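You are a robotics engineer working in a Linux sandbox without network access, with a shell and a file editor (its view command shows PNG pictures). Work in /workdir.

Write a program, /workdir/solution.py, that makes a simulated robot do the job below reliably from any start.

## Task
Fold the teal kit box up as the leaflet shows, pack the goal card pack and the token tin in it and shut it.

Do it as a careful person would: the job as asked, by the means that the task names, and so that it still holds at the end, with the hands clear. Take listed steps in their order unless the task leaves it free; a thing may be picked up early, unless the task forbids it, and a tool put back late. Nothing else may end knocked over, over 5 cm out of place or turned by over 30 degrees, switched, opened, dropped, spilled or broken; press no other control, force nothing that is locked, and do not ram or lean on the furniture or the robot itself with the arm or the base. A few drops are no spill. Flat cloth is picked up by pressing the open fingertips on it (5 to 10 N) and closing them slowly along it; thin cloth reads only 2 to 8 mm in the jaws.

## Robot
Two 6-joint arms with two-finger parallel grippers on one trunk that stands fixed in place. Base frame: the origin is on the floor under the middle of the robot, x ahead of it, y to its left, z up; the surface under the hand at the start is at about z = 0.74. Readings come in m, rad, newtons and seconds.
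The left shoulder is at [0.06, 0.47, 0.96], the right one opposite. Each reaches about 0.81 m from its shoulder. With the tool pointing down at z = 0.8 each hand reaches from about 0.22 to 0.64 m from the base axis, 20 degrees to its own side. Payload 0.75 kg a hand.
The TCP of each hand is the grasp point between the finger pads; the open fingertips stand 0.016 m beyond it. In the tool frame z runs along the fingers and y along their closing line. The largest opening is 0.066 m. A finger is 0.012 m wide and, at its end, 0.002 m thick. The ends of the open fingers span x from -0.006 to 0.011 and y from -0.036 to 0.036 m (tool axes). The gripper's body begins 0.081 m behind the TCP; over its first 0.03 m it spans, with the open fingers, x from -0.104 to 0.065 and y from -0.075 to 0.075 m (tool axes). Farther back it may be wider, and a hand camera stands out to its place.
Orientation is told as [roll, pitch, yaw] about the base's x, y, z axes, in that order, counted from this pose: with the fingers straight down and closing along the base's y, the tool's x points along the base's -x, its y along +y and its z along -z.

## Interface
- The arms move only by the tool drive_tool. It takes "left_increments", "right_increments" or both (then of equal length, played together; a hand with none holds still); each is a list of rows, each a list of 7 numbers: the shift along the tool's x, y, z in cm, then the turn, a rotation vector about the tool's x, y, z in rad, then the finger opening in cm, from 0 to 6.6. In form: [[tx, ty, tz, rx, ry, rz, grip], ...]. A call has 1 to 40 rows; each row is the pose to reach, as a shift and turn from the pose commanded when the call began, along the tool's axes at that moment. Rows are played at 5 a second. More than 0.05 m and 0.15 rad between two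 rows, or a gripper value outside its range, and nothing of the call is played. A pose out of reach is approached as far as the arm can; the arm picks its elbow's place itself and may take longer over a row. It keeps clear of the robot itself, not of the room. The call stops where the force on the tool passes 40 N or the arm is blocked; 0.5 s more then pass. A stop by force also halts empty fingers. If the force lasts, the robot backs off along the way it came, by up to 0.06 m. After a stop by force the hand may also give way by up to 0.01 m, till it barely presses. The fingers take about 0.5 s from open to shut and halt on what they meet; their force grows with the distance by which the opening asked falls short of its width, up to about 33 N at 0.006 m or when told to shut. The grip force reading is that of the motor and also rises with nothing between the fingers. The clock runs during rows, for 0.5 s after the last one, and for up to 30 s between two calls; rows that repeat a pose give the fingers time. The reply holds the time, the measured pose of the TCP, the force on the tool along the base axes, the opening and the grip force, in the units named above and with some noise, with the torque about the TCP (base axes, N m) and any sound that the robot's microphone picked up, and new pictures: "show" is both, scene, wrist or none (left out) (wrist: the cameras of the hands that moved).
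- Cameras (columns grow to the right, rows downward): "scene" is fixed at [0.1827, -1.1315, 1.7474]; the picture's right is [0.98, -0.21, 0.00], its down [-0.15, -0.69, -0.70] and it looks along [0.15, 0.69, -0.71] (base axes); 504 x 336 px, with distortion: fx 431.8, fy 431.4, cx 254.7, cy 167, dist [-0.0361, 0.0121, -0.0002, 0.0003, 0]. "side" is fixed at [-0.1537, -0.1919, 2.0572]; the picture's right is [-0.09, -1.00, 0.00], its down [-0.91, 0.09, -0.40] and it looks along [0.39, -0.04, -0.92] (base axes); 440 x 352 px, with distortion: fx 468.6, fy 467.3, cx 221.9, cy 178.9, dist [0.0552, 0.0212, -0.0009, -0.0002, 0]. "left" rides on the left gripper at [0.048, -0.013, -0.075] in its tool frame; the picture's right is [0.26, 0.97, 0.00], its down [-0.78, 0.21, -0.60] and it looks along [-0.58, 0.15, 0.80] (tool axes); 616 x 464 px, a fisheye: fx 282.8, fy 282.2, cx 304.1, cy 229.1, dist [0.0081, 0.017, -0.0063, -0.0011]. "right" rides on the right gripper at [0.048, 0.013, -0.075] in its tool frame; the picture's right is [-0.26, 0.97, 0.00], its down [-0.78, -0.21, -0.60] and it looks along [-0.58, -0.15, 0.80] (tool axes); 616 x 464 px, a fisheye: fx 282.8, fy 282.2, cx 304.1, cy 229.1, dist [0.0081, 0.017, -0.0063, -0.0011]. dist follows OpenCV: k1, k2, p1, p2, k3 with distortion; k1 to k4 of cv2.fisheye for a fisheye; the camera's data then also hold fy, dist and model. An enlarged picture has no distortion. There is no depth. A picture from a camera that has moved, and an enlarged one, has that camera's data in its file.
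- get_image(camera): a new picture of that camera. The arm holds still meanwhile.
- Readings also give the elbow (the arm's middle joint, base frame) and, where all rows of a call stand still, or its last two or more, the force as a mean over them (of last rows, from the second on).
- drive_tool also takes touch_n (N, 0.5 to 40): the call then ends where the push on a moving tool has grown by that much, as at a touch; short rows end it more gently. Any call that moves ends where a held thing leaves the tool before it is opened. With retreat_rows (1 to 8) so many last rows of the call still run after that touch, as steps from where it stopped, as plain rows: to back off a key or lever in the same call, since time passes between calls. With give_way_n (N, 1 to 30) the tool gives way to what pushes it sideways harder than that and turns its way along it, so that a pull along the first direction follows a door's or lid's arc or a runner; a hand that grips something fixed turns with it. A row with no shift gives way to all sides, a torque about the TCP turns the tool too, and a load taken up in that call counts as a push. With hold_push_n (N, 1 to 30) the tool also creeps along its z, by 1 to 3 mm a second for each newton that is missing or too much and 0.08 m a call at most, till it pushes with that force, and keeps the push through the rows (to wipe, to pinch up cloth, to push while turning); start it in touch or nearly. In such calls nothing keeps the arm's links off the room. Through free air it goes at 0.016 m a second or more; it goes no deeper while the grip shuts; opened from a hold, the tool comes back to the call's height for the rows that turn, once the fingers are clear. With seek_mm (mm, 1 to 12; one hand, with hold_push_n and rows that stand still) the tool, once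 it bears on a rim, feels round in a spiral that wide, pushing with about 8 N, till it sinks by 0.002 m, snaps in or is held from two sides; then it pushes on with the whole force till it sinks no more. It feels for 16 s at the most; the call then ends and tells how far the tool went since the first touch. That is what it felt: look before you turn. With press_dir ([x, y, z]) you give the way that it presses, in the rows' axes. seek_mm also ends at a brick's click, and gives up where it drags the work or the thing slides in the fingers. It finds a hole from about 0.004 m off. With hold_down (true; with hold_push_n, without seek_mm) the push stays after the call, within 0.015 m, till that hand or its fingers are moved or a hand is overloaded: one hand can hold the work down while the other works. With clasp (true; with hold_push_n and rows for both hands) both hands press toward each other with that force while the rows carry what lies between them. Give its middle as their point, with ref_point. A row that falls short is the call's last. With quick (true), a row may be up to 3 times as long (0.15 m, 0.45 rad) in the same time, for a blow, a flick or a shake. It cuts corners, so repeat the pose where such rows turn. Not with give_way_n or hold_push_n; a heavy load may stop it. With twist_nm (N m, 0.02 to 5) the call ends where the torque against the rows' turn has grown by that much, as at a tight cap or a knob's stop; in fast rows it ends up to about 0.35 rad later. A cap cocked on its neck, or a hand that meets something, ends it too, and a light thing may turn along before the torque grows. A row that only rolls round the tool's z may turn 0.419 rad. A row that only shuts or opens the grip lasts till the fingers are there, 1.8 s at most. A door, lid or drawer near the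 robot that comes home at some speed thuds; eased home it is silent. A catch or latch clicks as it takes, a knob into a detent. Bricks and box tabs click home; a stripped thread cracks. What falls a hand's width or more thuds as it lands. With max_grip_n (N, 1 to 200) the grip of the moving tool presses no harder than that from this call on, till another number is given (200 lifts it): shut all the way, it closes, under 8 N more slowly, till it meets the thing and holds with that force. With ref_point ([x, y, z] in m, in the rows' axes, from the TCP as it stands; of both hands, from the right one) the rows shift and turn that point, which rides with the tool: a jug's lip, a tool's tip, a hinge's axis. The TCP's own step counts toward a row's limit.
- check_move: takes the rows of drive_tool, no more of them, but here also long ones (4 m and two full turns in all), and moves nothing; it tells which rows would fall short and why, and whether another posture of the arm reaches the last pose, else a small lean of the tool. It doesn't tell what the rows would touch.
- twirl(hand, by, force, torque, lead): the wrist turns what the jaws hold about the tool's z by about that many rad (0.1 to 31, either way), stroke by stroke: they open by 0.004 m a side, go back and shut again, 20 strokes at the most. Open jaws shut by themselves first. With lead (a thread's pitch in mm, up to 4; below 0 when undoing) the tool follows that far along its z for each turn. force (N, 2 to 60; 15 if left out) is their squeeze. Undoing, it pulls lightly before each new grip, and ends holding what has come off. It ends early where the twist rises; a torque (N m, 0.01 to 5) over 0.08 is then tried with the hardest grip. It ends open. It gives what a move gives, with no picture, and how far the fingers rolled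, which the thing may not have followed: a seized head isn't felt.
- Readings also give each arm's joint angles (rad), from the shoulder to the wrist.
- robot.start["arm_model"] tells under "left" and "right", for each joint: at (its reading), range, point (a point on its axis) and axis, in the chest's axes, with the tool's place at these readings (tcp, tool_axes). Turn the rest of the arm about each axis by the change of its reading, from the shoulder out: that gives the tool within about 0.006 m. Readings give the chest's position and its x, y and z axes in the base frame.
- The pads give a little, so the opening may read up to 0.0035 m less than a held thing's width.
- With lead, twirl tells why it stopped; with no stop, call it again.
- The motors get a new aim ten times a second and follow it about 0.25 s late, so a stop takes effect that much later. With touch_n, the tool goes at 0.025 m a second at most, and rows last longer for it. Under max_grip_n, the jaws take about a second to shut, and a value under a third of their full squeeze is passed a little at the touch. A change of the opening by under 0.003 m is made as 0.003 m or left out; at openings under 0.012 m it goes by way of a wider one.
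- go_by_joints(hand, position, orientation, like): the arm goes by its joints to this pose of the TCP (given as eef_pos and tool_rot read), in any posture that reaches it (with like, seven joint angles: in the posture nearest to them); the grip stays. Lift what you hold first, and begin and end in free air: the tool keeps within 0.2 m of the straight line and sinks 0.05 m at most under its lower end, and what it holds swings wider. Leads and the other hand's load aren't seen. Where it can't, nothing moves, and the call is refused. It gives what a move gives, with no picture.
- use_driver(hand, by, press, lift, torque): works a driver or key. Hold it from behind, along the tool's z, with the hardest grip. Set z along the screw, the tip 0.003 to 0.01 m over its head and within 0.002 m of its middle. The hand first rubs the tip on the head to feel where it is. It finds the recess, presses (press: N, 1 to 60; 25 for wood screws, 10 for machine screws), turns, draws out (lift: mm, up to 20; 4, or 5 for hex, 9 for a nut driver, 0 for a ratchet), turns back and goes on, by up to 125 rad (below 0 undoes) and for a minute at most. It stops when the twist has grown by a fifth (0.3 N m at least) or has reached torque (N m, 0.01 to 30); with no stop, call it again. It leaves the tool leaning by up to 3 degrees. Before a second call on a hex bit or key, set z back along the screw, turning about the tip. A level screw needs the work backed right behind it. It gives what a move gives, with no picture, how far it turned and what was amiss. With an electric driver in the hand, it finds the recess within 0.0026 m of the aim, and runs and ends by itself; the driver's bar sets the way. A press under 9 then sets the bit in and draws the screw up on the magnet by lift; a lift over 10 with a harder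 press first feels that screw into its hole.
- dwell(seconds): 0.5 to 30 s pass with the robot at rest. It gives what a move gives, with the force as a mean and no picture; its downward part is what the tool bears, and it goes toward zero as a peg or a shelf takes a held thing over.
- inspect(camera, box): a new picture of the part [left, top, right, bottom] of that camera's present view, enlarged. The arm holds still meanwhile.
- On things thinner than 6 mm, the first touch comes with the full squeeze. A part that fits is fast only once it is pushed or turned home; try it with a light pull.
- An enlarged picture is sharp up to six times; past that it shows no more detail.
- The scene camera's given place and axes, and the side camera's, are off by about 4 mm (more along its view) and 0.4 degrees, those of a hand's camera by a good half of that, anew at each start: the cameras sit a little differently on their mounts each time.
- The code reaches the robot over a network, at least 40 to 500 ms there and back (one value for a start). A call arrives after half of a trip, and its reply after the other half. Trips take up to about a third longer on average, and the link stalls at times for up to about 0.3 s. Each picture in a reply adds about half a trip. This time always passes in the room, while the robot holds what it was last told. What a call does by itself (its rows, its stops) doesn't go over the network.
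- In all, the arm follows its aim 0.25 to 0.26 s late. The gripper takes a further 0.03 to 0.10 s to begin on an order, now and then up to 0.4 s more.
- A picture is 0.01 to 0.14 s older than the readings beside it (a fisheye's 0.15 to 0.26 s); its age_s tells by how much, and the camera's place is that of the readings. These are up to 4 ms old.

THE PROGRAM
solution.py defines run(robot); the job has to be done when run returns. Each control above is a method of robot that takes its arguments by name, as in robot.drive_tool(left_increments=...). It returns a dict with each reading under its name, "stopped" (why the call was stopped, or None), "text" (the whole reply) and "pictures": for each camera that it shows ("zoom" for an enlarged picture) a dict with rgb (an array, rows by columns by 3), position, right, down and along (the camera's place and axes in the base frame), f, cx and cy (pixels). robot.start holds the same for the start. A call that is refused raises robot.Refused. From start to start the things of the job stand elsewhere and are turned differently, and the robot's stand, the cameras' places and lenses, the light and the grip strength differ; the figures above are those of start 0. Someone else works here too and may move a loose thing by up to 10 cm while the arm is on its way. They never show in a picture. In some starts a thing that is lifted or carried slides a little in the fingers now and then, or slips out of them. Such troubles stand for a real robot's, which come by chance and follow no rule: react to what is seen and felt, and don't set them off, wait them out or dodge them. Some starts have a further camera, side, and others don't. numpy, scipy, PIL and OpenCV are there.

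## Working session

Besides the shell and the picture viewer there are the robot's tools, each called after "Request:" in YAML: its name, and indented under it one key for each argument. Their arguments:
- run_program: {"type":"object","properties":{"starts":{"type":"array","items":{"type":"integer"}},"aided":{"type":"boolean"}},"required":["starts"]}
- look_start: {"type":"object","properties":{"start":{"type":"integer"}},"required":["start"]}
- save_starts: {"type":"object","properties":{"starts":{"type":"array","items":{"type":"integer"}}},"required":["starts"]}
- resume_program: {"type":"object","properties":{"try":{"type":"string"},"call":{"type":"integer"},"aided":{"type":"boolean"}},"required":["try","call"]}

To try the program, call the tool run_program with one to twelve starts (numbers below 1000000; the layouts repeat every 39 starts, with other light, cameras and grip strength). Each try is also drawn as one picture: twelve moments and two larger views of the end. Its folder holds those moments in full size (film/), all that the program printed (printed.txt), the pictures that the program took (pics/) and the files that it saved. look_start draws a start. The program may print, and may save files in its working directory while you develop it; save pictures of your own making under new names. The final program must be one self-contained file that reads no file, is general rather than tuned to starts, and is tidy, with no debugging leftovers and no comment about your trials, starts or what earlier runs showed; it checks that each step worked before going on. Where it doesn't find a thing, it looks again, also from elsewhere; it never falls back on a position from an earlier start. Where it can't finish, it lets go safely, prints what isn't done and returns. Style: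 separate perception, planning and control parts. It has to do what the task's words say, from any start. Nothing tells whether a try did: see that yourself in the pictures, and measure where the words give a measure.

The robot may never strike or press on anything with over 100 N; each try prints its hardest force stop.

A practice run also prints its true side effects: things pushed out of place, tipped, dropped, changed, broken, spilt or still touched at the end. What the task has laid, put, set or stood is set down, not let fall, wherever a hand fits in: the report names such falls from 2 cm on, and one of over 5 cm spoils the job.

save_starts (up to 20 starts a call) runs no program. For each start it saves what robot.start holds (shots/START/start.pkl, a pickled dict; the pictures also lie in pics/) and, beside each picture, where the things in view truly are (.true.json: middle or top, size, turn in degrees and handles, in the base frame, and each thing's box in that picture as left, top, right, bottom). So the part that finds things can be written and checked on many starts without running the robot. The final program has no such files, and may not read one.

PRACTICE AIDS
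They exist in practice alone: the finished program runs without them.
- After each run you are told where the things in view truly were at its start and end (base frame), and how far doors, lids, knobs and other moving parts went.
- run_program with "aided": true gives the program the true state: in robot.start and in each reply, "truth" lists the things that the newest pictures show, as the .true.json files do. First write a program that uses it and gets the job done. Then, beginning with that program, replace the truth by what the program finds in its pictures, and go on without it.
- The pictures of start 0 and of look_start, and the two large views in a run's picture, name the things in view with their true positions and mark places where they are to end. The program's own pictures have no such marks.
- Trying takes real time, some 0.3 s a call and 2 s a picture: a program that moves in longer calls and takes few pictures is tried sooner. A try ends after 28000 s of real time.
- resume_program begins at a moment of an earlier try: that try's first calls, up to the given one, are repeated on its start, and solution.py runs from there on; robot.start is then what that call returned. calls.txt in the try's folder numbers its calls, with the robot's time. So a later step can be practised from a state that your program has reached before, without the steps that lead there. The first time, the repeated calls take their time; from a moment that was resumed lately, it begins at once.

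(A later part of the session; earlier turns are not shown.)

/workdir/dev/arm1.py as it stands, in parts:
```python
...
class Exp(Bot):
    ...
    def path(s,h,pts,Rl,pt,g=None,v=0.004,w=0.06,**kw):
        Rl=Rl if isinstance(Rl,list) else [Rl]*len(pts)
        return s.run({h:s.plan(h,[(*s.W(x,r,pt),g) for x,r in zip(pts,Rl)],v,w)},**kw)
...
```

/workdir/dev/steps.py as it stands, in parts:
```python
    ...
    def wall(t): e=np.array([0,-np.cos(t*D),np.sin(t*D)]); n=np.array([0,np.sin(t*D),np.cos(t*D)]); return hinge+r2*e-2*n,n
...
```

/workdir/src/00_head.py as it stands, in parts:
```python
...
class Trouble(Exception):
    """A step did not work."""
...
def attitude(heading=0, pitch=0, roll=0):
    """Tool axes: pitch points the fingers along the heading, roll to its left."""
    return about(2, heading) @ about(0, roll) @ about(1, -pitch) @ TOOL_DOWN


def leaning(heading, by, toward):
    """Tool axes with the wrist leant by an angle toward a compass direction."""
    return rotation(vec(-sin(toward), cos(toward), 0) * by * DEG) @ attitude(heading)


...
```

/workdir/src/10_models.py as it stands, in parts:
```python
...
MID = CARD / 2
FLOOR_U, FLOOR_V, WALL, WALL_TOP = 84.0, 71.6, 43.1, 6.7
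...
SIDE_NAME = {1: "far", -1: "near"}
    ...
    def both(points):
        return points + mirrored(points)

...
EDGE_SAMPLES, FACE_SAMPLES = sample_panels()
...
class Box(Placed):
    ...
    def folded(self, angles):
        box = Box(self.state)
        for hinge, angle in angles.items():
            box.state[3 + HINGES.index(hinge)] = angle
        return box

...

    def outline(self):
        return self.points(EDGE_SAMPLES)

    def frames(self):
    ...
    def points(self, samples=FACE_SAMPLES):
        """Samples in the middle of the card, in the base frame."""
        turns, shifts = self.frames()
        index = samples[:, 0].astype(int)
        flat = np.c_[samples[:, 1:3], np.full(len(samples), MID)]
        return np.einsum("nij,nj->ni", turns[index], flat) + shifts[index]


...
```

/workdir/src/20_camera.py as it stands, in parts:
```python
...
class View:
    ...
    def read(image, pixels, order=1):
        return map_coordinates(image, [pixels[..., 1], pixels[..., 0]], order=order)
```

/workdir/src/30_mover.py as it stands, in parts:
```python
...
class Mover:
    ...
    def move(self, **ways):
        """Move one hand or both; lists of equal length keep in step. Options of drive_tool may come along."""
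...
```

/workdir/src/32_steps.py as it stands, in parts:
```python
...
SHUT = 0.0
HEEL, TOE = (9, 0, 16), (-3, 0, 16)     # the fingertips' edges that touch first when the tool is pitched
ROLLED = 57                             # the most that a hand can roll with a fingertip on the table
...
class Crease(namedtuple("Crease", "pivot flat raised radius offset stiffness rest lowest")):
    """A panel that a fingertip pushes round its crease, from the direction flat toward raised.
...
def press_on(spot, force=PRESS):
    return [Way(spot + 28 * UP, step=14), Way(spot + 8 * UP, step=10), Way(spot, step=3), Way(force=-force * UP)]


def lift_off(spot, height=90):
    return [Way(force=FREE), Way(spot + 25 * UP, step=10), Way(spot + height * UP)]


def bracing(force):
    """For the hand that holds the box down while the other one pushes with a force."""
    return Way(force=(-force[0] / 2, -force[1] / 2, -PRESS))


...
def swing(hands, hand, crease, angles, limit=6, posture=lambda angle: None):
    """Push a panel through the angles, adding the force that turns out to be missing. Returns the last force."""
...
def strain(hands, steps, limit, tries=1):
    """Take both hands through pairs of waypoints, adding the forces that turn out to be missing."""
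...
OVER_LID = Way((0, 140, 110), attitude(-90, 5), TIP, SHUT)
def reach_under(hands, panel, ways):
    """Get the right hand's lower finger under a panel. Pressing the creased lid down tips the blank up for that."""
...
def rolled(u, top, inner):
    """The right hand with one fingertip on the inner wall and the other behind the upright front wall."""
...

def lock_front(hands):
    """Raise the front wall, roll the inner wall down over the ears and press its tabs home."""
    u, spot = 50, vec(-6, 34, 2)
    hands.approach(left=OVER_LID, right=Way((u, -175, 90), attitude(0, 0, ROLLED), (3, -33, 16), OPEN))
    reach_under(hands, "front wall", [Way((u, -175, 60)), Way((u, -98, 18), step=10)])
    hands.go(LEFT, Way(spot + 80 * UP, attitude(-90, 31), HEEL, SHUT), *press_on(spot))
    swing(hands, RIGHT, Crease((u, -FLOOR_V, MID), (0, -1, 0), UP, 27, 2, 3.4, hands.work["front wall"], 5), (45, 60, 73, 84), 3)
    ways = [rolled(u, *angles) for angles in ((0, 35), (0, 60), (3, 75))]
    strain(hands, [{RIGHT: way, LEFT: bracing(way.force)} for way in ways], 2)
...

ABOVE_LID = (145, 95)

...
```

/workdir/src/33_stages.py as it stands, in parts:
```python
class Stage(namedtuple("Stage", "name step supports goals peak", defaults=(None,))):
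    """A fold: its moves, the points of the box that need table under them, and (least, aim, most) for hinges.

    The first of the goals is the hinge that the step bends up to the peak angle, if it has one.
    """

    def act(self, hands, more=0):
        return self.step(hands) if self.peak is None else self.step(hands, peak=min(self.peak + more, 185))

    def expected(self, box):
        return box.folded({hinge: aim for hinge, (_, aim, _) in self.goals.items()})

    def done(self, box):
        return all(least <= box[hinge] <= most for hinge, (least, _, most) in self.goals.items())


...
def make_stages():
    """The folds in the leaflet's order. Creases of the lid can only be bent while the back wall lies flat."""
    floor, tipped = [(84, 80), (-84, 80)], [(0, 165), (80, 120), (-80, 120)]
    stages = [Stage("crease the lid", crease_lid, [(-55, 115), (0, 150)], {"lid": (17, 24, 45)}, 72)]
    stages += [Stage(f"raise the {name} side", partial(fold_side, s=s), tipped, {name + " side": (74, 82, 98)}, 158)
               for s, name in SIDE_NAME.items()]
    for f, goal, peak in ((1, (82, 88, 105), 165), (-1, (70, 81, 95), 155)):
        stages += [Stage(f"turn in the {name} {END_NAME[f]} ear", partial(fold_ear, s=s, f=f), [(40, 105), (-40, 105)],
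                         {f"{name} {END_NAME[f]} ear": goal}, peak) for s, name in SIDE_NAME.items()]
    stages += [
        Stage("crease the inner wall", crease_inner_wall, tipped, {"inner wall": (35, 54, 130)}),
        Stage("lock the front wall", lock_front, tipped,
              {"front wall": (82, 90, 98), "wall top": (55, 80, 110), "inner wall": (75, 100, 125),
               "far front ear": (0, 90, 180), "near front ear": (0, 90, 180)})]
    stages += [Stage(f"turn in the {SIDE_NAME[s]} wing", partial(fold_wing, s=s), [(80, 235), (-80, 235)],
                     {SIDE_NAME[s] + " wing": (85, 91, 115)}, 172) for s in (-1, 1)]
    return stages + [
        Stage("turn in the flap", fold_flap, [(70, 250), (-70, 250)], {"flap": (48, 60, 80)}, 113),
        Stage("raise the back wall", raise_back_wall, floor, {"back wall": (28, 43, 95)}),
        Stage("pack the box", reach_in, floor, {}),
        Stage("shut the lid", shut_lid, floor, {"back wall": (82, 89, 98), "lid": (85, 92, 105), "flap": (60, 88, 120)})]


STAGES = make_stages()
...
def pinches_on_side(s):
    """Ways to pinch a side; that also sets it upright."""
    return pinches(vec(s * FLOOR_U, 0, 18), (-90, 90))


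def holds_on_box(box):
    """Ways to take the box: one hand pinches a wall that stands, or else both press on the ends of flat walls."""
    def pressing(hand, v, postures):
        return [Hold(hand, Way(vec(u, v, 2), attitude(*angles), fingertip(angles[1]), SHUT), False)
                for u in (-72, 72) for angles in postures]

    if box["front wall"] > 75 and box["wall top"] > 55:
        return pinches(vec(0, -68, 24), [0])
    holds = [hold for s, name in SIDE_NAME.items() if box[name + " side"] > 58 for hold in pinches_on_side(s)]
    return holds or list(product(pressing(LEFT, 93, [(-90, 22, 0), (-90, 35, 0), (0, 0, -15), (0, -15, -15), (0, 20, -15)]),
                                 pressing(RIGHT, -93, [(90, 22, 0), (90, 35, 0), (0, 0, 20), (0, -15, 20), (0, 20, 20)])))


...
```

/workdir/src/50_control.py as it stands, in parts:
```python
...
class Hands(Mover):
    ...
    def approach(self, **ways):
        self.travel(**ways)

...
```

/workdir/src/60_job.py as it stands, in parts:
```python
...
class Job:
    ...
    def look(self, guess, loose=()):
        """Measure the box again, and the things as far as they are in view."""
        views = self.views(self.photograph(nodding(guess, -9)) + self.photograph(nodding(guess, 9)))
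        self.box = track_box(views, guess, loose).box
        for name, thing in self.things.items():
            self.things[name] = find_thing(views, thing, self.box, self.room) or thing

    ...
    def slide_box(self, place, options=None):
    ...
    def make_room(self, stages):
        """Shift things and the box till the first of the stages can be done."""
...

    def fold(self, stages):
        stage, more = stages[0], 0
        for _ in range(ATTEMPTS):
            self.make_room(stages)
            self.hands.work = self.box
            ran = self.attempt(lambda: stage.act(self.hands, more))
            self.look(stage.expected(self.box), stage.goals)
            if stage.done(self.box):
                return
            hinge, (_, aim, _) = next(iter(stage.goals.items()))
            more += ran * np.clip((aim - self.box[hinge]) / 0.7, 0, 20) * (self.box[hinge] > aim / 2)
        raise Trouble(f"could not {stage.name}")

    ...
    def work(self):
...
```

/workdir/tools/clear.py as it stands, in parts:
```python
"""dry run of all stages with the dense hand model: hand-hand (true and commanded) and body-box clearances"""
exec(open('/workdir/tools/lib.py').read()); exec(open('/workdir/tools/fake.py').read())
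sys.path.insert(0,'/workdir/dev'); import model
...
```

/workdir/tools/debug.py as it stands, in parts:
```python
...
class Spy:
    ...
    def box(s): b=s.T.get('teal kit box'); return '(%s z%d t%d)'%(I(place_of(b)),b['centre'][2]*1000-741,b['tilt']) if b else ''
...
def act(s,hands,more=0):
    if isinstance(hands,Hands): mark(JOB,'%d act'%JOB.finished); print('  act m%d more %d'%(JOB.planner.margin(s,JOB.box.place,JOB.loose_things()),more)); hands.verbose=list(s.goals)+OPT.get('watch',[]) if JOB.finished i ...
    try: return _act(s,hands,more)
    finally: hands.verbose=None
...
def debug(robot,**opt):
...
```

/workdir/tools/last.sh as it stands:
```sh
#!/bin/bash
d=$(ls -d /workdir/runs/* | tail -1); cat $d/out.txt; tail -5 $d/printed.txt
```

```bash
cd /workdir; cat > /tmp/e.py <<'E'
import sys; sys.path.insert(0,'/workdir/tools'); from sub import sub
s=open('src/32_steps.py').read()
a=s.index('def lock_front('); b=s.index('ABOVE_LID =')
s=s[:a]+'''def roll_front(hands, u):
    """Raise the front wall and roll the inner wall down over the ears; the right hand ends up pinching both."""
    spot = vec(-6, 34, 2)
    hands.approach(left=OVER_LID, right=Way((u, -175, 90), attitude(0, 0, ROLLED), (3, -33, 16), OPEN))
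    reach_under(hands, "front wall", [Way((u, -175, 60)), Way((u, -98, 18), step=10)])
    hands.go(LEFT, Way(spot + 80 * UP, attitude(-90, 31), HEEL, SHUT), *press_on(spot))
    swing(hands, RIGHT, Crease((u, -FLOOR_V, MID), (0, -1, 0), UP, 27, 2, 3.4, hands.work["front wall"], 5), (45, 60, 73, 82), 3)
    ways = [rolled(u, *angles) for angles in ((0, 35), (0, 60), (3, 75))]
    strain(hands, [{RIGHT: way, LEFT: bracing(way.force)} for way in ways], 2)
    for v, z, roll, grip, weight in ((-58, 39, 32, 36, 5), (-58, 35, 22, 31, 8), (-59, 31, 14, 28, 10), (-60, 27, 8, 24, 11)):
        force = vec(0, 2.5 - 0.4 * weight, -weight)
        hands.move(left=[bracing(force)], right=[Way((u, v, z), attitude(0, 0, roll), TIP, grip, force, 2, 0.05)])
    for _ in range(ATTEMPTS):
        hands.go(RIGHT, Way(grip=SHUT, rows=6))
        if hands.width(RIGHT) < 11:
            break
        width = hands.width(RIGHT)
        hands.go(RIGHT, Way((u, width / 2 - FLOOR_V, 20), force=(0, -1, -10), grip=width + 6, rows=4))
    pinch = vec(u, -68.5, np.clip(hands.tip(RIGHT)[2], 5, 25))
    hands.move(left=[Way(force=FREE), Way(spot + (0, 8, 20), step=10), Way(spot + (-20, 30, 65))],
               right=[Way(pinch + (0, 2, 0), force=FREE), Way(pinch, attitude(0, 0, 3)), Way(pinch, attitude())])
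    if hands.width(RIGHT) > 14:
        raise Trouble("the inner wall doesn't go down")


def lock_front(hands):
    """Roll the front wall over and press on its ridge till the tabs click home."""
    def press(hand, spot, force):
        hands.go(hand, Way(spot + 30 * UP), Way(spot + 8 * UP, step=8), Way(spot, step=2), Way(force=-force * UP))

    u, posture, clicks = 50, leaning(-90, 18, 170), hands.clicks
    pinched = not hands.work.rolled()
    if pinched:
        roll_front(hands, u)
        hands.go(LEFT, Way((-62, 55, 80), posture, TIP))
    else:
        hands.approach(left=Way((-62, -50, 110), posture, TIP, SHUT), right=Way((u, -68, 110), attitude(), TIP, SHUT))
    v = hands.tip(RIGHT)[1] + 0.5
    press(LEFT, vec(-62, v, 47), 18)
    for force in (18, 25, 28) * pinched:
        hands.go(LEFT, Way(force=-force * UP))
        hands.go(RIGHT, Way(grip=12, rows=5))
        if hands.clicks > clicks:
            break
        hands.go(RIGHT, Way(grip=SHUT, rows=4))
    if pinched:
        hands.go(RIGHT, Way(grip=30, rows=3), Way((u, v, 85), step=12))
    if hands.clicks < clicks + 2:
        hands.go(RIGHT, Way(grip=SHUT, rows=2))
        press(RIGHT, vec(u, v, 46), 18)
        hands.move(**{hand: [Way(force=-27 * UP), Way(rows=3)] for hand in HANDS})
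        hands.go(RIGHT, *lift_off(vec(u, v, 46), 40))
    hands.move(left=[*lift_off(vec(-62, v, 47), 35), Way((-62, 20, 120))], right=[Way((u, v - 40, 120), rows=8)])


'''+s[b:]
open('src/32_steps.py','w').write(s)
sub('src/10_models.py','''    def outline(self):
        return self.points(EDGE_SAMPLES)
''','''    def rolled(self):
        """Whether the inner wall lies behind the upright front wall."""
        return self["front wall"] > 75 and self["wall top"] + self["inner wall"] > 160

    def outline(self):
        return self.points(EDGE_SAMPLES)
''')
sub('src/33_stages.py','if box["front wall"] > 75 and box["wall top"] > 55:','if box.rolled():')
sub('src/33_stages.py','"wall top": (55, 80, 110), "inner wall": (75, 100, 125),','"wall top": (55, 89, 110), "inner wall": (70, 91, 125),')
sub('src/33_stages.py','''"far front ear": (0, 90, 180), "near front ear": (0, 90, 180)})]''','''**{f"{name} {part}": (0, 89, 180) for name in SIDE_NAME.values() for part in ("side", "front ear")}},
              clicks=2)]''')
sub('src/33_stages.py','"name step supports goals peak", defaults=(None,)','"name step supports goals peak clicks", defaults=(None, 0)')
sub('src/33_stages.py','''bends up to the peak angle, if it has one.
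''','''bends up to the peak angle, if it has one.
    Some folds are also heard to click home.
''')
sub('src/60_job.py','''        stage, more = stages[0], 0
        for _ in range(ATTEMPTS):
            self.make_room(stages)
''','''        stage, more, clicks = stages[0], 0, self.hands.clicks
        for tries in range(1, ATTEMPTS + 1):
            self.make_room(stages)
            if stage.step is lock_front and not self.box.rolled():
                self.square_sides()
''')
sub('src/60_job.py','''            if stage.done(self.box):
                return
''','''            if stage.done(self.box) and (self.hands.clicks >= clicks + stage.clicks or tries >= 3):
                return
''')
sub('src/60_job.py','''    def fold(self, stages):''','''    def square_sides(self):
        """Set the sides upright: where they lean out, their ears stick up and block the inner wall."""
        for s in SIDE_NAME:
            self.slide_box(self.box.place.copy(), pinches_on_side(s))

    def fold(self, stages):''')
E
python3 /tmp/e.py; cat tools/clear.py; python3 tools/clear.py 0 8 2>&1 | tail; cat src/22_tracker.py
```

```text
"""dry run of all stages with the dense hand model: hand-hand (true and commanded) and body-box clearances"""
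exec(open('/workdir/tools/lib.py').read()); exec(open('/workdir/tools/fake.py').read())
sys.path.insert(0,'/workdir/dev'); import model
n=int(sys.argv[1]); only=list(map(int,sys.argv[2:])); R=Fake(n); J=Job(R); H=J.hands; J.room=room0(n); P=Planner(J.room); box=Box(place_of(truth0(n)['teal kit box']))
for h in HANDS: H.reset(h)
H.missing=lambda h: np.zeros(3); H.tip=H.aim; _play=H.play; worst={}; import copy
I=lambda a:' '.join('%d'%x for x in a)
def cloud(p): return {k:v@p.axes.T+p.tcp for k,v in model.hand(p.grip).items()}
def play(paths,**o):
    cnt=max(map(len,paths.values())); W=Walls(box).tree if box.outline()[:,2].max()>750 else None
    full={h:paths[h]+paths[h][-1:]*(cnt-len(paths[h])) for h in paths}; cm={h:copy.deepcopy(H.arms[h]).commands(full[h])[1:] if h in paths else [H.arms[h].command]*cnt for h in HANDS}
    for i in sorted({*range(0,cnt,2),cnt-1}):
        X={h:cloud(full[h][i] if h in paths else H.pose[h]) for h in HANDS}; A={h:np.vstack(list(x.values()))[::2] for h,x in X.items()}; C={h:np.vstack(list(cloud(cm[h][i]).values()))[::2] for h in HANDS}
        d={'hands':cKDTree(A[LEFT]).query(A[RIGHT],distance_upper_bound=40)[0].min(),'cmd':cKDTree(C[LEFT]).query(C[RIGHT],distance_upper_bound=40)[0].min()}
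        for h in paths:
            d[h[0]+'-room']=J.room.clearance(A[h]).min()+12; d[h[0]+'-table']=X[h]['body'][:,2].min()-TABLE; d[h[0]+'-body']=body_clearance(C[h]).min()+15
            if W: d[h[0]+'-box']=W.query(X[h]['body'],distance_upper_bound=40)[0].min()
        dd,j=cKDTree(C[LEFT]).query(C[RIGHT],distance_upper_bound=40); m=dd.argmin()
        if dd[m]<min(12,worst.get('cmd',(99,))[0]): worst['at']=[I((q-cm[h][i].tcp)@cm[h][i].axes) for h,q in((LEFT,C[LEFT][j[m]]),(RIGHT,C[RIGHT][m]))]+[I(box.to_own(C[RIGHT][m]))]
        for k,v in d.items():
            if v<min(18,worst.get(k,(99,))[0]): worst[k]=(round(v),R.n-n0,i)
    _play(paths,**o)
H.play=play
for i,st in enumerate(STAGES):
    worst={}; n0=R.n; t=R.t
    if not P.suits(st,box.place,[]): box=box.moved(P.station(STAGES[i:],box,[]))
    if st.goals and(not only or i in only):
        H.work=GROUND; H.travel(**nodding(box,-9)); H.travel(**nodding(box,9)); n0=R.n; H.work=box; st.act(H); box=st.expected(box); H.work=GROUND; H.travel(**nodding(box,-9))
        print(i,st.name,box.place,'%.0fs'%(R.t-t),worst)
    box=st.expected(box)
8 lock the front wall [390.  38. -18.] 69s {'hands': (6, 33, 4), 'cmd': (10, 34, 6), 'at': ['-14 74 -83', '64 18 -69', '-10 -84 221']}
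Fit = namedtuple("Fit", "box spread matched information")


def hidden(points, own, eye, turns, shifts):
    """Which points another panel hides from the eye."""
    covered = np.zeros(len(points), bool)
    for index, (turn, shift) in enumerate(zip(turns, shifts)):
        a, b = (points - shift) @ turn - MID * UP, (eye - shift) @ turn - MID * UP
        crossing = a + (b - a) * (a[:, 2] / (a[:, 2] - b[2] + 1e-9))[:, None]
        covered |= (a[:, 2] * np.sign(b[2]) < -0.5) & (own != index) & (outside_by(index, crossing) < 1)
    return covered


def visible_edges(view, box, samples=EDGE_SAMPLES):
    """Where the picture may step from teal to something else: panel, point, pixel, and normal away from the teal.

    That is at the outline of a face that the camera sees, and on both sides of a brown cut edge that it sees.
    """
    turns, shifts = box.frames()
    samples = samples[np.r_[box.state[3:], 90][samples[:, 5].astype(int)] > 35]
    samples, face = np.vstack([samples, samples]), np.repeat([1, -1], len(samples))[:, None]
    index = samples[:, 0].astype(int)
    turn, shift = turns[index], shifts[index]
    points = np.einsum("nij,nj->ni", turn[..., :2], samples[:, 1:3]) + MID * (1 + face) * turn[..., 2] + shift
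    along = np.einsum("nij,nj->ni", turn[..., :2], samples[:, 3:5])
    sight = (view.place - points) / length(view.place - points)[:, None]
    cut_seen = (samples[:, 5] < 0) & ((sight * np.cross(along, turn[..., 2])).sum(1) > 0.5)
    pixels = view.project(points)
    tangent = view.project(points + along) - pixels
    normal = face * np.c_[-tangent[:, 1], tangent[:, 0]] / (length(tangent)[:, None] + 1e-9)
    keep = (cut_seen | ((sight * face * turn[..., 2]).sum(1) > 0.12)) & (view.read(view.known, pixels) > 0.99)
    keep[keep] = ~hidden(points[keep], index[keep], view.place, turns, shifts)
    return index[keep], points[keep], pixels[keep], normal[keep]


def find_edges(view, pixels, normals, reach):
    """Along each normal, the offset of the nearest step from teal to not teal, and whether there is one."""
    steps = np.arange(-reach - 3, reach + 3.01, 0.5)
    line = pixels[:, None] + steps[None, :, None] * normals[:, None]
    teal, contrast, known = (view.read(image, line) for image in (view.teal, view.contrast, view.known))

    def shifted(profile, by):
        return profile[:, 6 + by:profile.shape[1] - 6 + by]

    before, middle, after = (shifted(contrast, k - 1) - shifted(contrast, k + 1) for k in (-1, 0, 1))
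    inner, outer = shifted(teal, -4), np.minimum(shifted(teal, 3), shifted(teal, 5))
    edge = (middle >= before) & (middle > after) & (inner > 0.25) & (outer < 0.5 * inner - 0.05)
    edge &= (middle > 0.12 * shifted(contrast, -4)) & (shifted(known, 0) > 0.99)
    offset = steps[6:-6] + 0.25 * (before - after) / np.minimum(before - 2 * middle + after, -1e-6)
    best = np.where(edge, np.abs(offset), 1e9).argmin(1)
    rows = np.arange(len(best))
    return offset[rows, best], edge[rows, best]


def fit_box(views, box, spread, reaches, camera_spread=(0.7, 0.003)):
    """Fit the box's state, and small errors of each view's place, to the teal outlines."""
    count = len(box.state)
    prior = np.r_[spread, np.tile(np.repeat(camera_spread, 3), len(views))] ** -2.0
    change, start = np.zeros(len(prior)), box.state
    for reach in reaches:
        turns, _ = box.frames()
        hinge_axes = np.array([turn @ vec(p.outward[1], -p.outward[0], 0)
                               for turn, p in zip(turns[1:], list(PANELS.values())[1:])])
        pivots = box.points(np.array([(i + 1, *PANELS[name].hinge) for i, name in enumerate(HINGES)]))
        rows, offsets, panels = [], [], []
        for k, view in enumerate(views):
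            index, points, pixels, normals = visible_edges(view, box)
            offset, found = find_edges(view, pixels, normals, reach)
            index, points, pixels, normals = index[found], points[found], pixels[found], normals[found]
            slope = np.stack([((view.project(points + e) - pixels) * normals).sum(1) for e in np.eye(3)], 1)
            row = np.zeros((len(points), len(prior)))
            row[:, :2] = slope[:, :2]
            row[:, 2] = (np.cross(UP, points - box.origin) * slope).sum(1) * DEG
            swing = np.cross(hinge_axes, points[:, None] - pivots)
            row[:, 3:count] = (swing * slope[:, None]).sum(2) * CARRIES[index] * DEG
            row[:, count + 6 * k:count + 6 * k + 6] = -np.c_[slope, np.cross(points - view.place, slope)]
            rows.append(row)
            offsets.append(offset[found])
            panels.append(index)
        rows, offsets, panels = np.vstack(rows), np.concatenate(offsets), np.concatenate(panels)
        step, scale = np.zeros(len(prior)), max(0.5, reach / 3)
        for _ in range(6):
            miss = offsets - rows @ step
            weight = 1 / (1 + (miss / scale) ** 2) ** 2 / (2 * scale) ** 2
            information = rows.T @ (rows * weight[:, None])
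            step = np.linalg.solve(information + np.diag(prior), rows.T @ (weight * offsets) - prior * change)
        change += step
        box = Box(start + change[:count])
        for view, (shift, turn) in zip(views, step[count:].reshape(-1, 2, 3)):
            view.place, view.axes = view.place + shift, rotation(turn) @ view.axes
    matched = np.bincount(panels[np.abs(offsets - rows @ step) < 1], minlength=len(NAMES))
    spread = np.sqrt(np.diag(np.linalg.inv(information + np.diag(prior))))[:count]
    return Fit(box, spread, matched, information[count:, count:])


def locate_box(views, box, span, swing, stages=3):
    """Coarse search for the place at which the box covers the most teal and the least table."""
    points = box.to_own(box.points()).astype(np.float32)
    step, turn_step = 18.0, 7.0
    for stage in range(stages):
        grid = np.arange(-(span // step), span // step + 1) * step
        shifts = np.array([(x, y, 0) for x in grid for y in grid], np.float32)
        chosen = points[::3] if stage == 0 else points
        best = []
        for turn in np.arange(-(swing // turn_step), swing // turn_step + 1) * turn_step:
            cloud = chosen @ about(2, box.state[2] + turn).T + box.origin + shifts[:, None]
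            score = sum(view.read(view.cover, view.project(cloud), 0).sum(1) for view in views)
            best.append((score.max(), *shifts[score.argmax(), :2], turn))
        score, *move = max(best)
        box = box.moved(box.place + move)
        span, swing, step, turn_step = 1.5 * step, 1.5 * turn_step, step / 2.5, turn_step / 2.5
    return box, score / len(points)


def scan_hinge(views, box, hinge, angles):
    """The angle of one hinge at which the panels beyond it agree best with the pictures."""
    moving = CARRIES[:, HINGES.index(hinge)]
    edges = EDGE_SAMPLES[moving[EDGE_SAMPLES[:, 0].astype(int)]]
    faces = FACE_SAMPLES[moving[FACE_SAMPLES[:, 0].astype(int)]]
    scores = np.zeros(len(angles))
    for i, angle in enumerate(angles):
        trial = box.folded({hinge: angle})
        inside, normal = trial.points(faces), trial.frames()[0][faces[:, 0].astype(int), :, 2]
        for view in views:
            facing = np.abs(((view.place - inside) * normal).sum(1)) / length(view.place - inside)
            _, _, pixels, normals = visible_edges(view, trial, edges)
            offset, found = find_edges(view, pixels, normals, 2.5)
            scores[i] += (found / (1 + (offset / 2) ** 2)).sum()
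            scores[i] += np.minimum(view.read(view.cover, view.project(inside[facing > 0.25]), 0), 0).sum() / 2
    return box.folded({hinge: angles[scores.argmax()]})


def track_box(views, guess, loose=()):
    """Fit the box near a guess; the loose hinges may have any angle."""
    box, _ = locate_box(views, guess, 36, 14)
    spread = np.r_[20, 20, 8, np.full(len(HINGES), 4.0)]
    box = fit_box(views, box, spread, (8, 5, 3)).box
    for hinge in loose:
        box = scan_hinge(views, box, hinge, np.arange(0, 141, 4))
    return fit_box(views, box, spread, (4, 3, 2, 2))
```

Request:
resume_program:
  try: "064_start0"
  call: 344
  aided: true

```text
start 0: the program ran to its end; ended at 883 s after 61 calls; force stops 0; side effects: none; picture: runs/066_start0/film.png
truly, at the start (base frame, m): teal kit box middle [0.326, -0.105, 0.741], turned -3.0 degrees; goal card pack middle [0.554, -0.119, 0.749], turned -78.0 degrees; teal kit box inside top [0.326, -0.103, 0.743], turned -3.0 degrees; token tin middle [0.527, 0.025, 0.749], turned -111.0 degrees; teal kit box inner wall middle [0.319, -0.247, 0.741], turned to 0.0 degrees (shut 90.0, open 0.0); teal kit box wall top middle [0.32, -0.223, 0.741], turned to -0.0 degrees (shut 90.0, open 0.0); teal kit box front wall middle [0.321, -0.198, 0.741], turned to -0.0 degrees (shut 90.0, open 0.0); teal kit box right front ear middle [0.426, -0.206, 0.741], turned to -0.0 degrees (shut 90.0, open 0.0); teal kit box lid middle [0.336, 0.076, 0.741], turned to 0.0 degrees (shut 90.0, open 0.0); teal kit box back wall middle [0.331, -0.012, 0.741], turned to -0.0 degrees (shut 90.0, open 0.0); teal kit box left front ear middle [0.216, -0.194, 0.741], turned to -0.0 degrees (shut 90.0, open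 0.0); teal kit box right lid wing middle [0.432, 0.074, 0.741], turned to 0.0 degrees (shut 90.0, open 0.0); box leaflet middle [0.529, -0.475, 0.873], turned -90.0 degrees; teal kit box right back ear middle [0.436, -0.018, 0.741], turned to 0.0 degrees (shut 90.0, open 0.0); teal kit box lid flap middle [0.34, 0.159, 0.741], turned to 0.0 degrees (shut 90.0, open 0.0); teal kit box left lid wing middle [0.241, 0.084, 0.741], turned to 0.0 degrees (shut 90.0, open 0.0)
truly, at the end (base frame, m): teal kit box middle [0.381, 0.038, 0.742], turned -7.0 degrees; goal card pack middle [0.554, -0.119, 0.749], turned -78.0 degrees; teal kit box inside top [0.381, 0.039, 0.743], turned -7.0 degrees; token tin middle [0.527, 0.025, 0.749], turned -111.0 degrees; teal kit box wall top middle [0.373, -0.031, 0.785], turned to 87.0 degrees (shut 90.0, open 0.0); teal kit box lid flap middle [0.413, 0.289, 0.799], turned to 1.2 degrees (shut 90.0, open 0.0); teal kit box lid middle [0.403, 0.212, 0.767], turned to 22.8 degrees (shut 90.0, open 0.0); teal kit box right front ear middle [0.429, -0.037, 0.763], turned to 89.5 degrees (shut 90.0, open 0.0); teal kit box front wall middle [0.372, -0.034, 0.763], turned to 89.3 degrees (shut 90.0, open 0.0); teal kit box inner wall middle [0.373, -0.027, 0.764], turned to 92.0 degrees (shut 90.0, open 0.0); teal kit box right lid wing middle [0.498, 0.203, 0.768], turned to 0.1 degrees (shut 90.0, open 0.0); teal kit box right back ear middle [0.449, 0.099, 0.764], turned to 87.0 degrees (shut 90.0, open 0.0); teal kit box left front ear middle [0.316, -0.023, 0.763], turned to 89.5 degrees (shut 90.0, open 0.0); teal kit box left lid wing middle [0.309, 0.227, 0.768], turned to 0.0 degrees (shut 90.0, open 0.0); teal kit box right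 side middle [0.465, 0.027, 0.763], turned to 89.1 degrees (shut 90.0, open 0.0); teal kit box left back ear middle [0.33, 0.113, 0.764], turned to 89.1 degrees (shut 90.0, open 0.0)
truly, parts that move: teal kit box inner wall turns from 90 (shut) to 0 (open) degrees: 0 at the start, 0 to 125.2 on the way, 92 at the end; teal kit box wall top turns from 90 (shut) to 0 (open) degrees: -0 at the start, -0 to 87.8 on the way, 87 at the end; teal kit box front wall turns from 90 (shut) to 0 (open) degrees: -0 at the start, -0 to 90.7 on the way, 89.3 at the end; teal kit box right front ear turns from 90 (shut) to 0 (open) degrees: -0 at the start, -0 to 90 on the way, 89.5 at the end; teal kit box lid turns from 90 (shut) to 0 (open) degrees: 0 at the start, 0 to 24 on the way, 22.8 at the end; teal kit box back wall turns from 90 (shut) to 0 (open) degrees: -0 at the start, -1.6 to 2.9 on the way, -0.4 at the end; teal kit box left front ear turns from 90 (shut) to 0 (open) degrees: -0 at the start, -0 to 90 on the way, 89.5 at the end; teal kit box right lid wing turns from 90 (shut) to 0 (open) degrees: 0 at the start, 0 to 0.1 on the way, 0.1 at the end
```

```bash
cd /workdir; bash tools/last.sh | tail -n +13 | sed -E 's/Ffe=.*Ns=[0-9?]+//;s/l\(-6 34 2\)e[^w]*w[0-9]+ F\([^)]*\)g[0-9]+//' | cut -c1-200
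```

```text
    843.5 r(50 -58 43)e(0 0 -1)f(0 0 -2)w44 F(0 1 -4)g0  fw=84 wt=4 iw=76 Fs=80  (381 41 -6 z0 t0)
    845.1  r(50 -58 39)e(0 0 -2)f(0 0 -5)w36 F(-4 -6 6)g0 fw=86 wt=7 iw=94 Fs=80  (381 41 -6 z0 t0)
   keys 847.1 [('stopped in row 4 (right hand)', 'the held thing left the tool; the commanded pose is now the ')]
    847.8  r(50 -58 35)e(1 0 -2)f(0 -1 -8)w31 F(5 10 9)g3 fw=87 wt=8 iw=107 Fs=82  (381 41 -6 z0 t0)
    849.1  r(50 -59 31)e(0 -1 -3)f(0 -1 -10)w29 F(-1 3 8)g4 fw=90 wt=10 iw=121 Fs=84  (381 40 -6 z0 t0)
    850.3  r(50 -60 27)e(0 0 0)f(0 -2 -11)w25 F(-3 0 15)g3 fw=90 wt=16 iw=121 Fs=84  (381 40 -6 z0 t0)
    852.3 r(50 -60 27)e(0 -3 -1)f(0 -2 -11)w13 F(-3 -3 16)g33 fw=90 wt=34 iw=125 Fs=86  (380 39 -6 z0 t0)
    853.8 r(50 -65 20)e(-3 -1 -5)f(0 -1 -10)w20 F(9 17 -2)g4 fw=90 wt=39 iw=125 Fs=87  (380 39 -7 z0 t0)
    855.8 r(50 -65 20)e(-4 -3 -6)f(0 -1 -10)w9 F(6 14 0)g33 fw=91 wt=56 iw=123 Fs=87  (379 38 -7 z0 t0)
    858.3 l(-26 64 67)e(0 1 -2)f(0 0 0)w0 F(5 -4 -4)g25 r(50 -68 14)e(-3 1 0)f(0 0 0)w7 F(-5 -8 4)g33 fw=91 wt=60 iw=119 Fs=88  (381 39 -7 z1 t0)
    860.2 l(-62 55 80)e(-1 0 -2)f(0 0 0)w0 F(-4 6 1)g25 fw=91 wt=60 iw=119 Fs=88  (381 39 -7 z1 t0)
    864.2 l(-62 -67 47)e(-1 1 1)f(0 0 -18)w0 F(4 -5 26)g24 fw=91 wt=60 iw=119 Fs=88  (381 39 -7 z1 t0)
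    865.1 l(-62 -67 47)e(-1 1 1)f(0 0 -18)w0 F(3 -4 24)g25 fw=91 wt=60 iw=119 Fs=88  (381 39 -7 z1 t0)
    866.7 r(50 -68 14)e(-2 1 -2)f(0 0 0)w12 F(-4 -6 3)g0 fw=90 wt=70 iw=106 Fs=88  (381 37 -8 z0 t0)
    868.4 r(50 -68 14)e(-2 0 -3)f(0 0 0)w8 F(-4 -7 4)g32 fw=90 wt=72 iw=108 Fs=88  (381 38 -7 z1 t0)
    869.2 l(-62 -67 47)e(-1 1 0)f(0 0 -25)w0 F(2 1 31)g25 fw=90 wt=72 iw=108 Fs=88  (381 38 -7 z1 t0)
   heard 870.9 click, click
    870.9 r(50 -68 14)e(-2 0 -3)f(0 0 0)w12 F(0 -1 3)g0 fw=91 wt=84 iw=96 Fs=89  (381 38 -7 z1 t0)
    873.3 r(50 -67 85)e(0 -2 -5)f(0 0 0)w30 F(2 3 -5)g0 fw=91 wt=88 iw=93 Fs=89  (381 38 -7 z1 t0)
    876.6 l(-62 20 120)e(-2 0 -2)f(0 0 0)w0 F(5 -8 -1)g25 r(50 -107 120)e(-1 -2 -3)f(0 0 0)w30 F(7 11 -2)g0 fw=89 wt=87 iw=92 Fs=89  (381 38 -7 z1 t0)
  883 see (377 35 -7) moved (4 -4 0) true(381 38 -7 z1 t0) fw=85/89 wt=95/87 iw=91/92 Fs=89/89 /89 Nfe=72/89 n650
DONE
t 883 wall 113 cpu 6 calls 61
```

```bash
cd /workdir; cat > /tmp/e.py <<'E'
import sys; sys.path.insert(0,'/workdir/tools'); from sub import sub
s=open('src/33_stages.py').read()
a=s.index('        Stage("lock the front wall"'); b=s.index('    stages += [Stage(f"turn in the {SIDE_NAME[s]} wing"')
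s=s[:a]+'''        Stage("lock the front wall", lock_front, tipped,
              {"front wall": (80, 89, 98), "wall top": (55, 88, 110), "inner wall": (70, 92, 125)}, clicks=2)]
'''+s[b:]
s=s.replace('''        return box.folded({hinge: aim for hinge, (_, aim, _) in self.goals.items()})
''','''        return box.folded({hinge: aim for hinge, (_, aim, _) in self.goals.items()}).settled()
''')
open('src/33_stages.py','w').write(s)
sub('src/10_models.py','''    def outline(self):
        return self.points(EDGE_SAMPLES)
''','''    def settled(self):
        """A rolled front wall holds the sides and their front ears square."""
        held = [f"{name} {part}" for name in SIDE_NAME.values() for part in ("side", "front ear")]
        return self.folded(dict.fromkeys(held, 89)) if self.rolled() else self

    def outline(self):
        return self.points(EDGE_SAMPLES)
''')
E
python3 /tmp/e.py; cat > solution.py <<'E'
exec(open('/workdir/tools/debug.py').read())
def first(job):
    job.hands.work=job.box; STAGES[8].act(job.hands); job.look(STAGES[8].expected(job.box)); job.finished=9; job.work()
def run(robot): debug(robot, truth_angles=True, verbose=(9,10,11,12,14,'transfer'), watch=['lid'], forces=0, stop=99, resume='064_start0', first=first)
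E
sed -i "s/hands.verbose=list(s.goals)+OPT.get('watch',\[\])/hands.verbose=list(dict.fromkeys(list(s.goals)+OPT.get('watch',[])))/" tools/debug.py
```

```text
(no output)
```

Request:
resume_program:
  try: "064_start0"
  call: 344
  aided: true

```text
start 0: the program ran to its end; ended at 1202 s after 236 calls; force stops 0; side effects: none; picture: runs/067_start0/film.png
truly, at the start (base frame, m): teal kit box middle [0.326, -0.105, 0.741], turned -3.0 degrees; goal card pack middle [0.554, -0.119, 0.749], turned -78.0 degrees; teal kit box inside top [0.326, -0.103, 0.743], turned -3.0 degrees; token tin middle [0.527, 0.025, 0.749], turned -111.0 degrees; teal kit box inner wall middle [0.319, -0.247, 0.741], turned to 0.0 degrees (shut 90.0, open 0.0); teal kit box wall top middle [0.32, -0.223, 0.741], turned to -0.0 degrees (shut 90.0, open 0.0); teal kit box front wall middle [0.321, -0.198, 0.741], turned to -0.0 degrees (shut 90.0, open 0.0); teal kit box right front ear middle [0.426, -0.206, 0.741], turned to -0.0 degrees (shut 90.0, open 0.0); teal kit box lid middle [0.336, 0.076, 0.741], turned to 0.0 degrees (shut 90.0, open 0.0); teal kit box back wall middle [0.331, -0.012, 0.741], turned to -0.0 degrees (shut 90.0, open 0.0); teal kit box left front ear middle [0.216, -0.194, 0.741], turned to -0.0 degrees (shut 90.0, open 0.0); teal kit box right lid wing middle [0.432, 0.074, 0.741], turned to 0.0 degrees (shut 90.0, open 0.0); box leaflet middle [0.529, -0.475, 0.873], turned -90.0 degrees; teal kit box right back ear middle [0.436, -0.018, 0.741], turned to 0.0 degrees (shut 90.0, open 0.0); teal kit box lid flap middle [0.34, 0.159, 0.741], turned to 0.0 degrees (shut 90.0, open 0.0); teal kit box left lid wing middle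 [0.241, 0.084, 0.741], turned to 0.0 degrees (shut 90.0, open 0.0)
truly, at the end (base frame, m): teal kit box middle [0.332, -0.007, 0.741], turned -1.0 degrees; goal card pack middle [0.356, -0.006, 0.752], turned -2.0 degrees; teal kit box inside top [0.332, -0.006, 0.743], turned -1.0 degrees; teal kit box wall top middle [0.33, -0.076, 0.785], turned to 79.7 degrees (shut 90.0, open 0.0); teal kit box right front ear middle [0.387, -0.077, 0.763], turned to 89.5 degrees (shut 90.0, open 0.0); teal kit box front wall middle [0.33, -0.079, 0.763], turned to 89.4 degrees (shut 90.0, open 0.0); teal kit box inner wall middle [0.33, -0.072, 0.765], turned to 99.2 degrees (shut 90.0, open 0.0); teal kit box lid flap middle [0.331, -0.067, 0.763], turned to 84.9 degrees (shut 90.0, open 0.0); teal kit box back wall middle [0.334, 0.065, 0.763], turned to 87.2 degrees (shut 90.0, open 0.0); teal kit box right back ear middle [0.394, 0.06, 0.763], turned to 89.3 degrees (shut 90.0, open 0.0); teal kit box lid middle [0.332, 0.0, 0.782], turned to 94.7 degrees (shut 90.0, open 0.0); teal kit box left front ear middle [0.273, -0.074, 0.763], turned to 89.5 degrees (shut 90.0, open 0.0); teal kit box right lid wing middle [0.411, -0.004, 0.766], turned to 94.2 degrees (shut 90.0, open 0.0); teal kit box left back ear middle [0.274, 0.063, 0.763], turned to 89.3 degrees (shut 90.0, open 0.0); teal kit box right side middle [0.416, -0.009, 0.763], turned to 89.6 degrees (shut 90.0, open 0.0); teal kit box left lid wing middle [0.253, 0.0, 0.766], turned to 92.4 degrees (shut 90.0, open 0.0)
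truly, parts that move: teal kit box inner wall turns from 90 (shut) to 0 (open) degrees: 0 at the start, 0 to 125.4 on the way, 99.2 at the end; teal kit box wall top turns from 90 (shut) to 0 (open) degrees: -0 at the start, -0 to 88.1 on the way, 79.7 at the end; teal kit box front wall turns from 90 (shut) to 0 (open) degrees: -0 at the start, -0 to 90.7 on the way, 89.4 at the end; teal kit box right front ear turns from 90 (shut) to 0 (open) degrees: -0 at the start, -0 to 90 on the way, 89.5 at the end; teal kit box lid turns from 90 (shut) to 0 (open) degrees: 0 at the start, 0 to 94.7 on the way, 94.7 at the end; teal kit box back wall turns from 90 (shut) to 0 (open) degrees: -0 at the start, -1.9 to 90.6 on the way, 87.2 at the end; teal kit box left front ear turns from 90 (shut) to 0 (open) degrees: -0 at the start, -0 to 90 on the way, 89.5 at the end; teal kit box right lid wing turns from 90 (shut) to 0 (open) degrees: 0 at the start, 0 to 172 on the way, 94.2 at the end
```

```bash
cd /workdir; bash tools/last.sh | grep -v "^    [0-9]" | cut -c1-200
```

```text
  act m17 more 0
   keys 846.7 [('stopped in row 4 (right hand)', 'the held thing left the tool; the commanded pose is now the ')]
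   heard 869.7 click, click
  882 see (376 37 -7) moved (4 -3 0) true(380 39 -7 z1 t0) n647
9 turn in the near wing
  slide to (320 -46 -18)
  902 see (321 -54 -18) moved (1 -8 0) true(325 -52 -18 z1 t0) n715
  act m24 more 0
  943 see (321 -54 -21) moved (0 1 -2) true(325 -52 -20 z1 t0) Nw=94/92 n700
10 turn in the far wing
  slide to (348 -102 6)
  963 see (347 -106 6) moved (-1 -4 0) true(351 -105 6 z1 t0) n687
  act m26 more 0
  1003 see (353 -103 8) moved (6 4 2) true(357 -102 8 z1 t0) Fw=95/94 n672
11 turn in the flap
  act m38 more 0
  1038 see (350 -105 6) moved (-3 -1 -2) true(354 -103 6 z1 t0) flap=60/60 n662
12 raise the back wall
  act m26 more 0
  1076 see (354 -105 5) moved (4 1 -1) true(358 -103 5 z0 t0) bw=36/34 n712
13 pack the box
  slide to (334 -4 0)
  1097 see (336 -8 0) moved (2 -4 0) true(340 -7 0 z0 t0) n768
  goal card pack right grip p27 (550 -120 -78)>(363 -9 0) m17
  1124 see (335 -8 0) moved (-2 1 0) true(339 -7 0 z0 t0) n733
   now (360 -8 0) own (25 2 0) true (362 -6 0) z3
  token tin left grip p27 (523 23 240)>(297 -9 240) m3
  1152 see (330 -9 -1) moved (-5 0 0) true(334 -8 -1 z0 t0) n683
   now (296 -7 0) own (-34 2 0) true (300 -5 -111) z3
14 shut the lid
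  act m45 more 0
  1202 see (328 -8 -2) moved (-2 2 -1) true(332 -7 -1 z0 t0) bw=86/87 lid=84/94 flap=133/84 n397
DONE
t 1202 wall 484 cpu 18 calls 236
```

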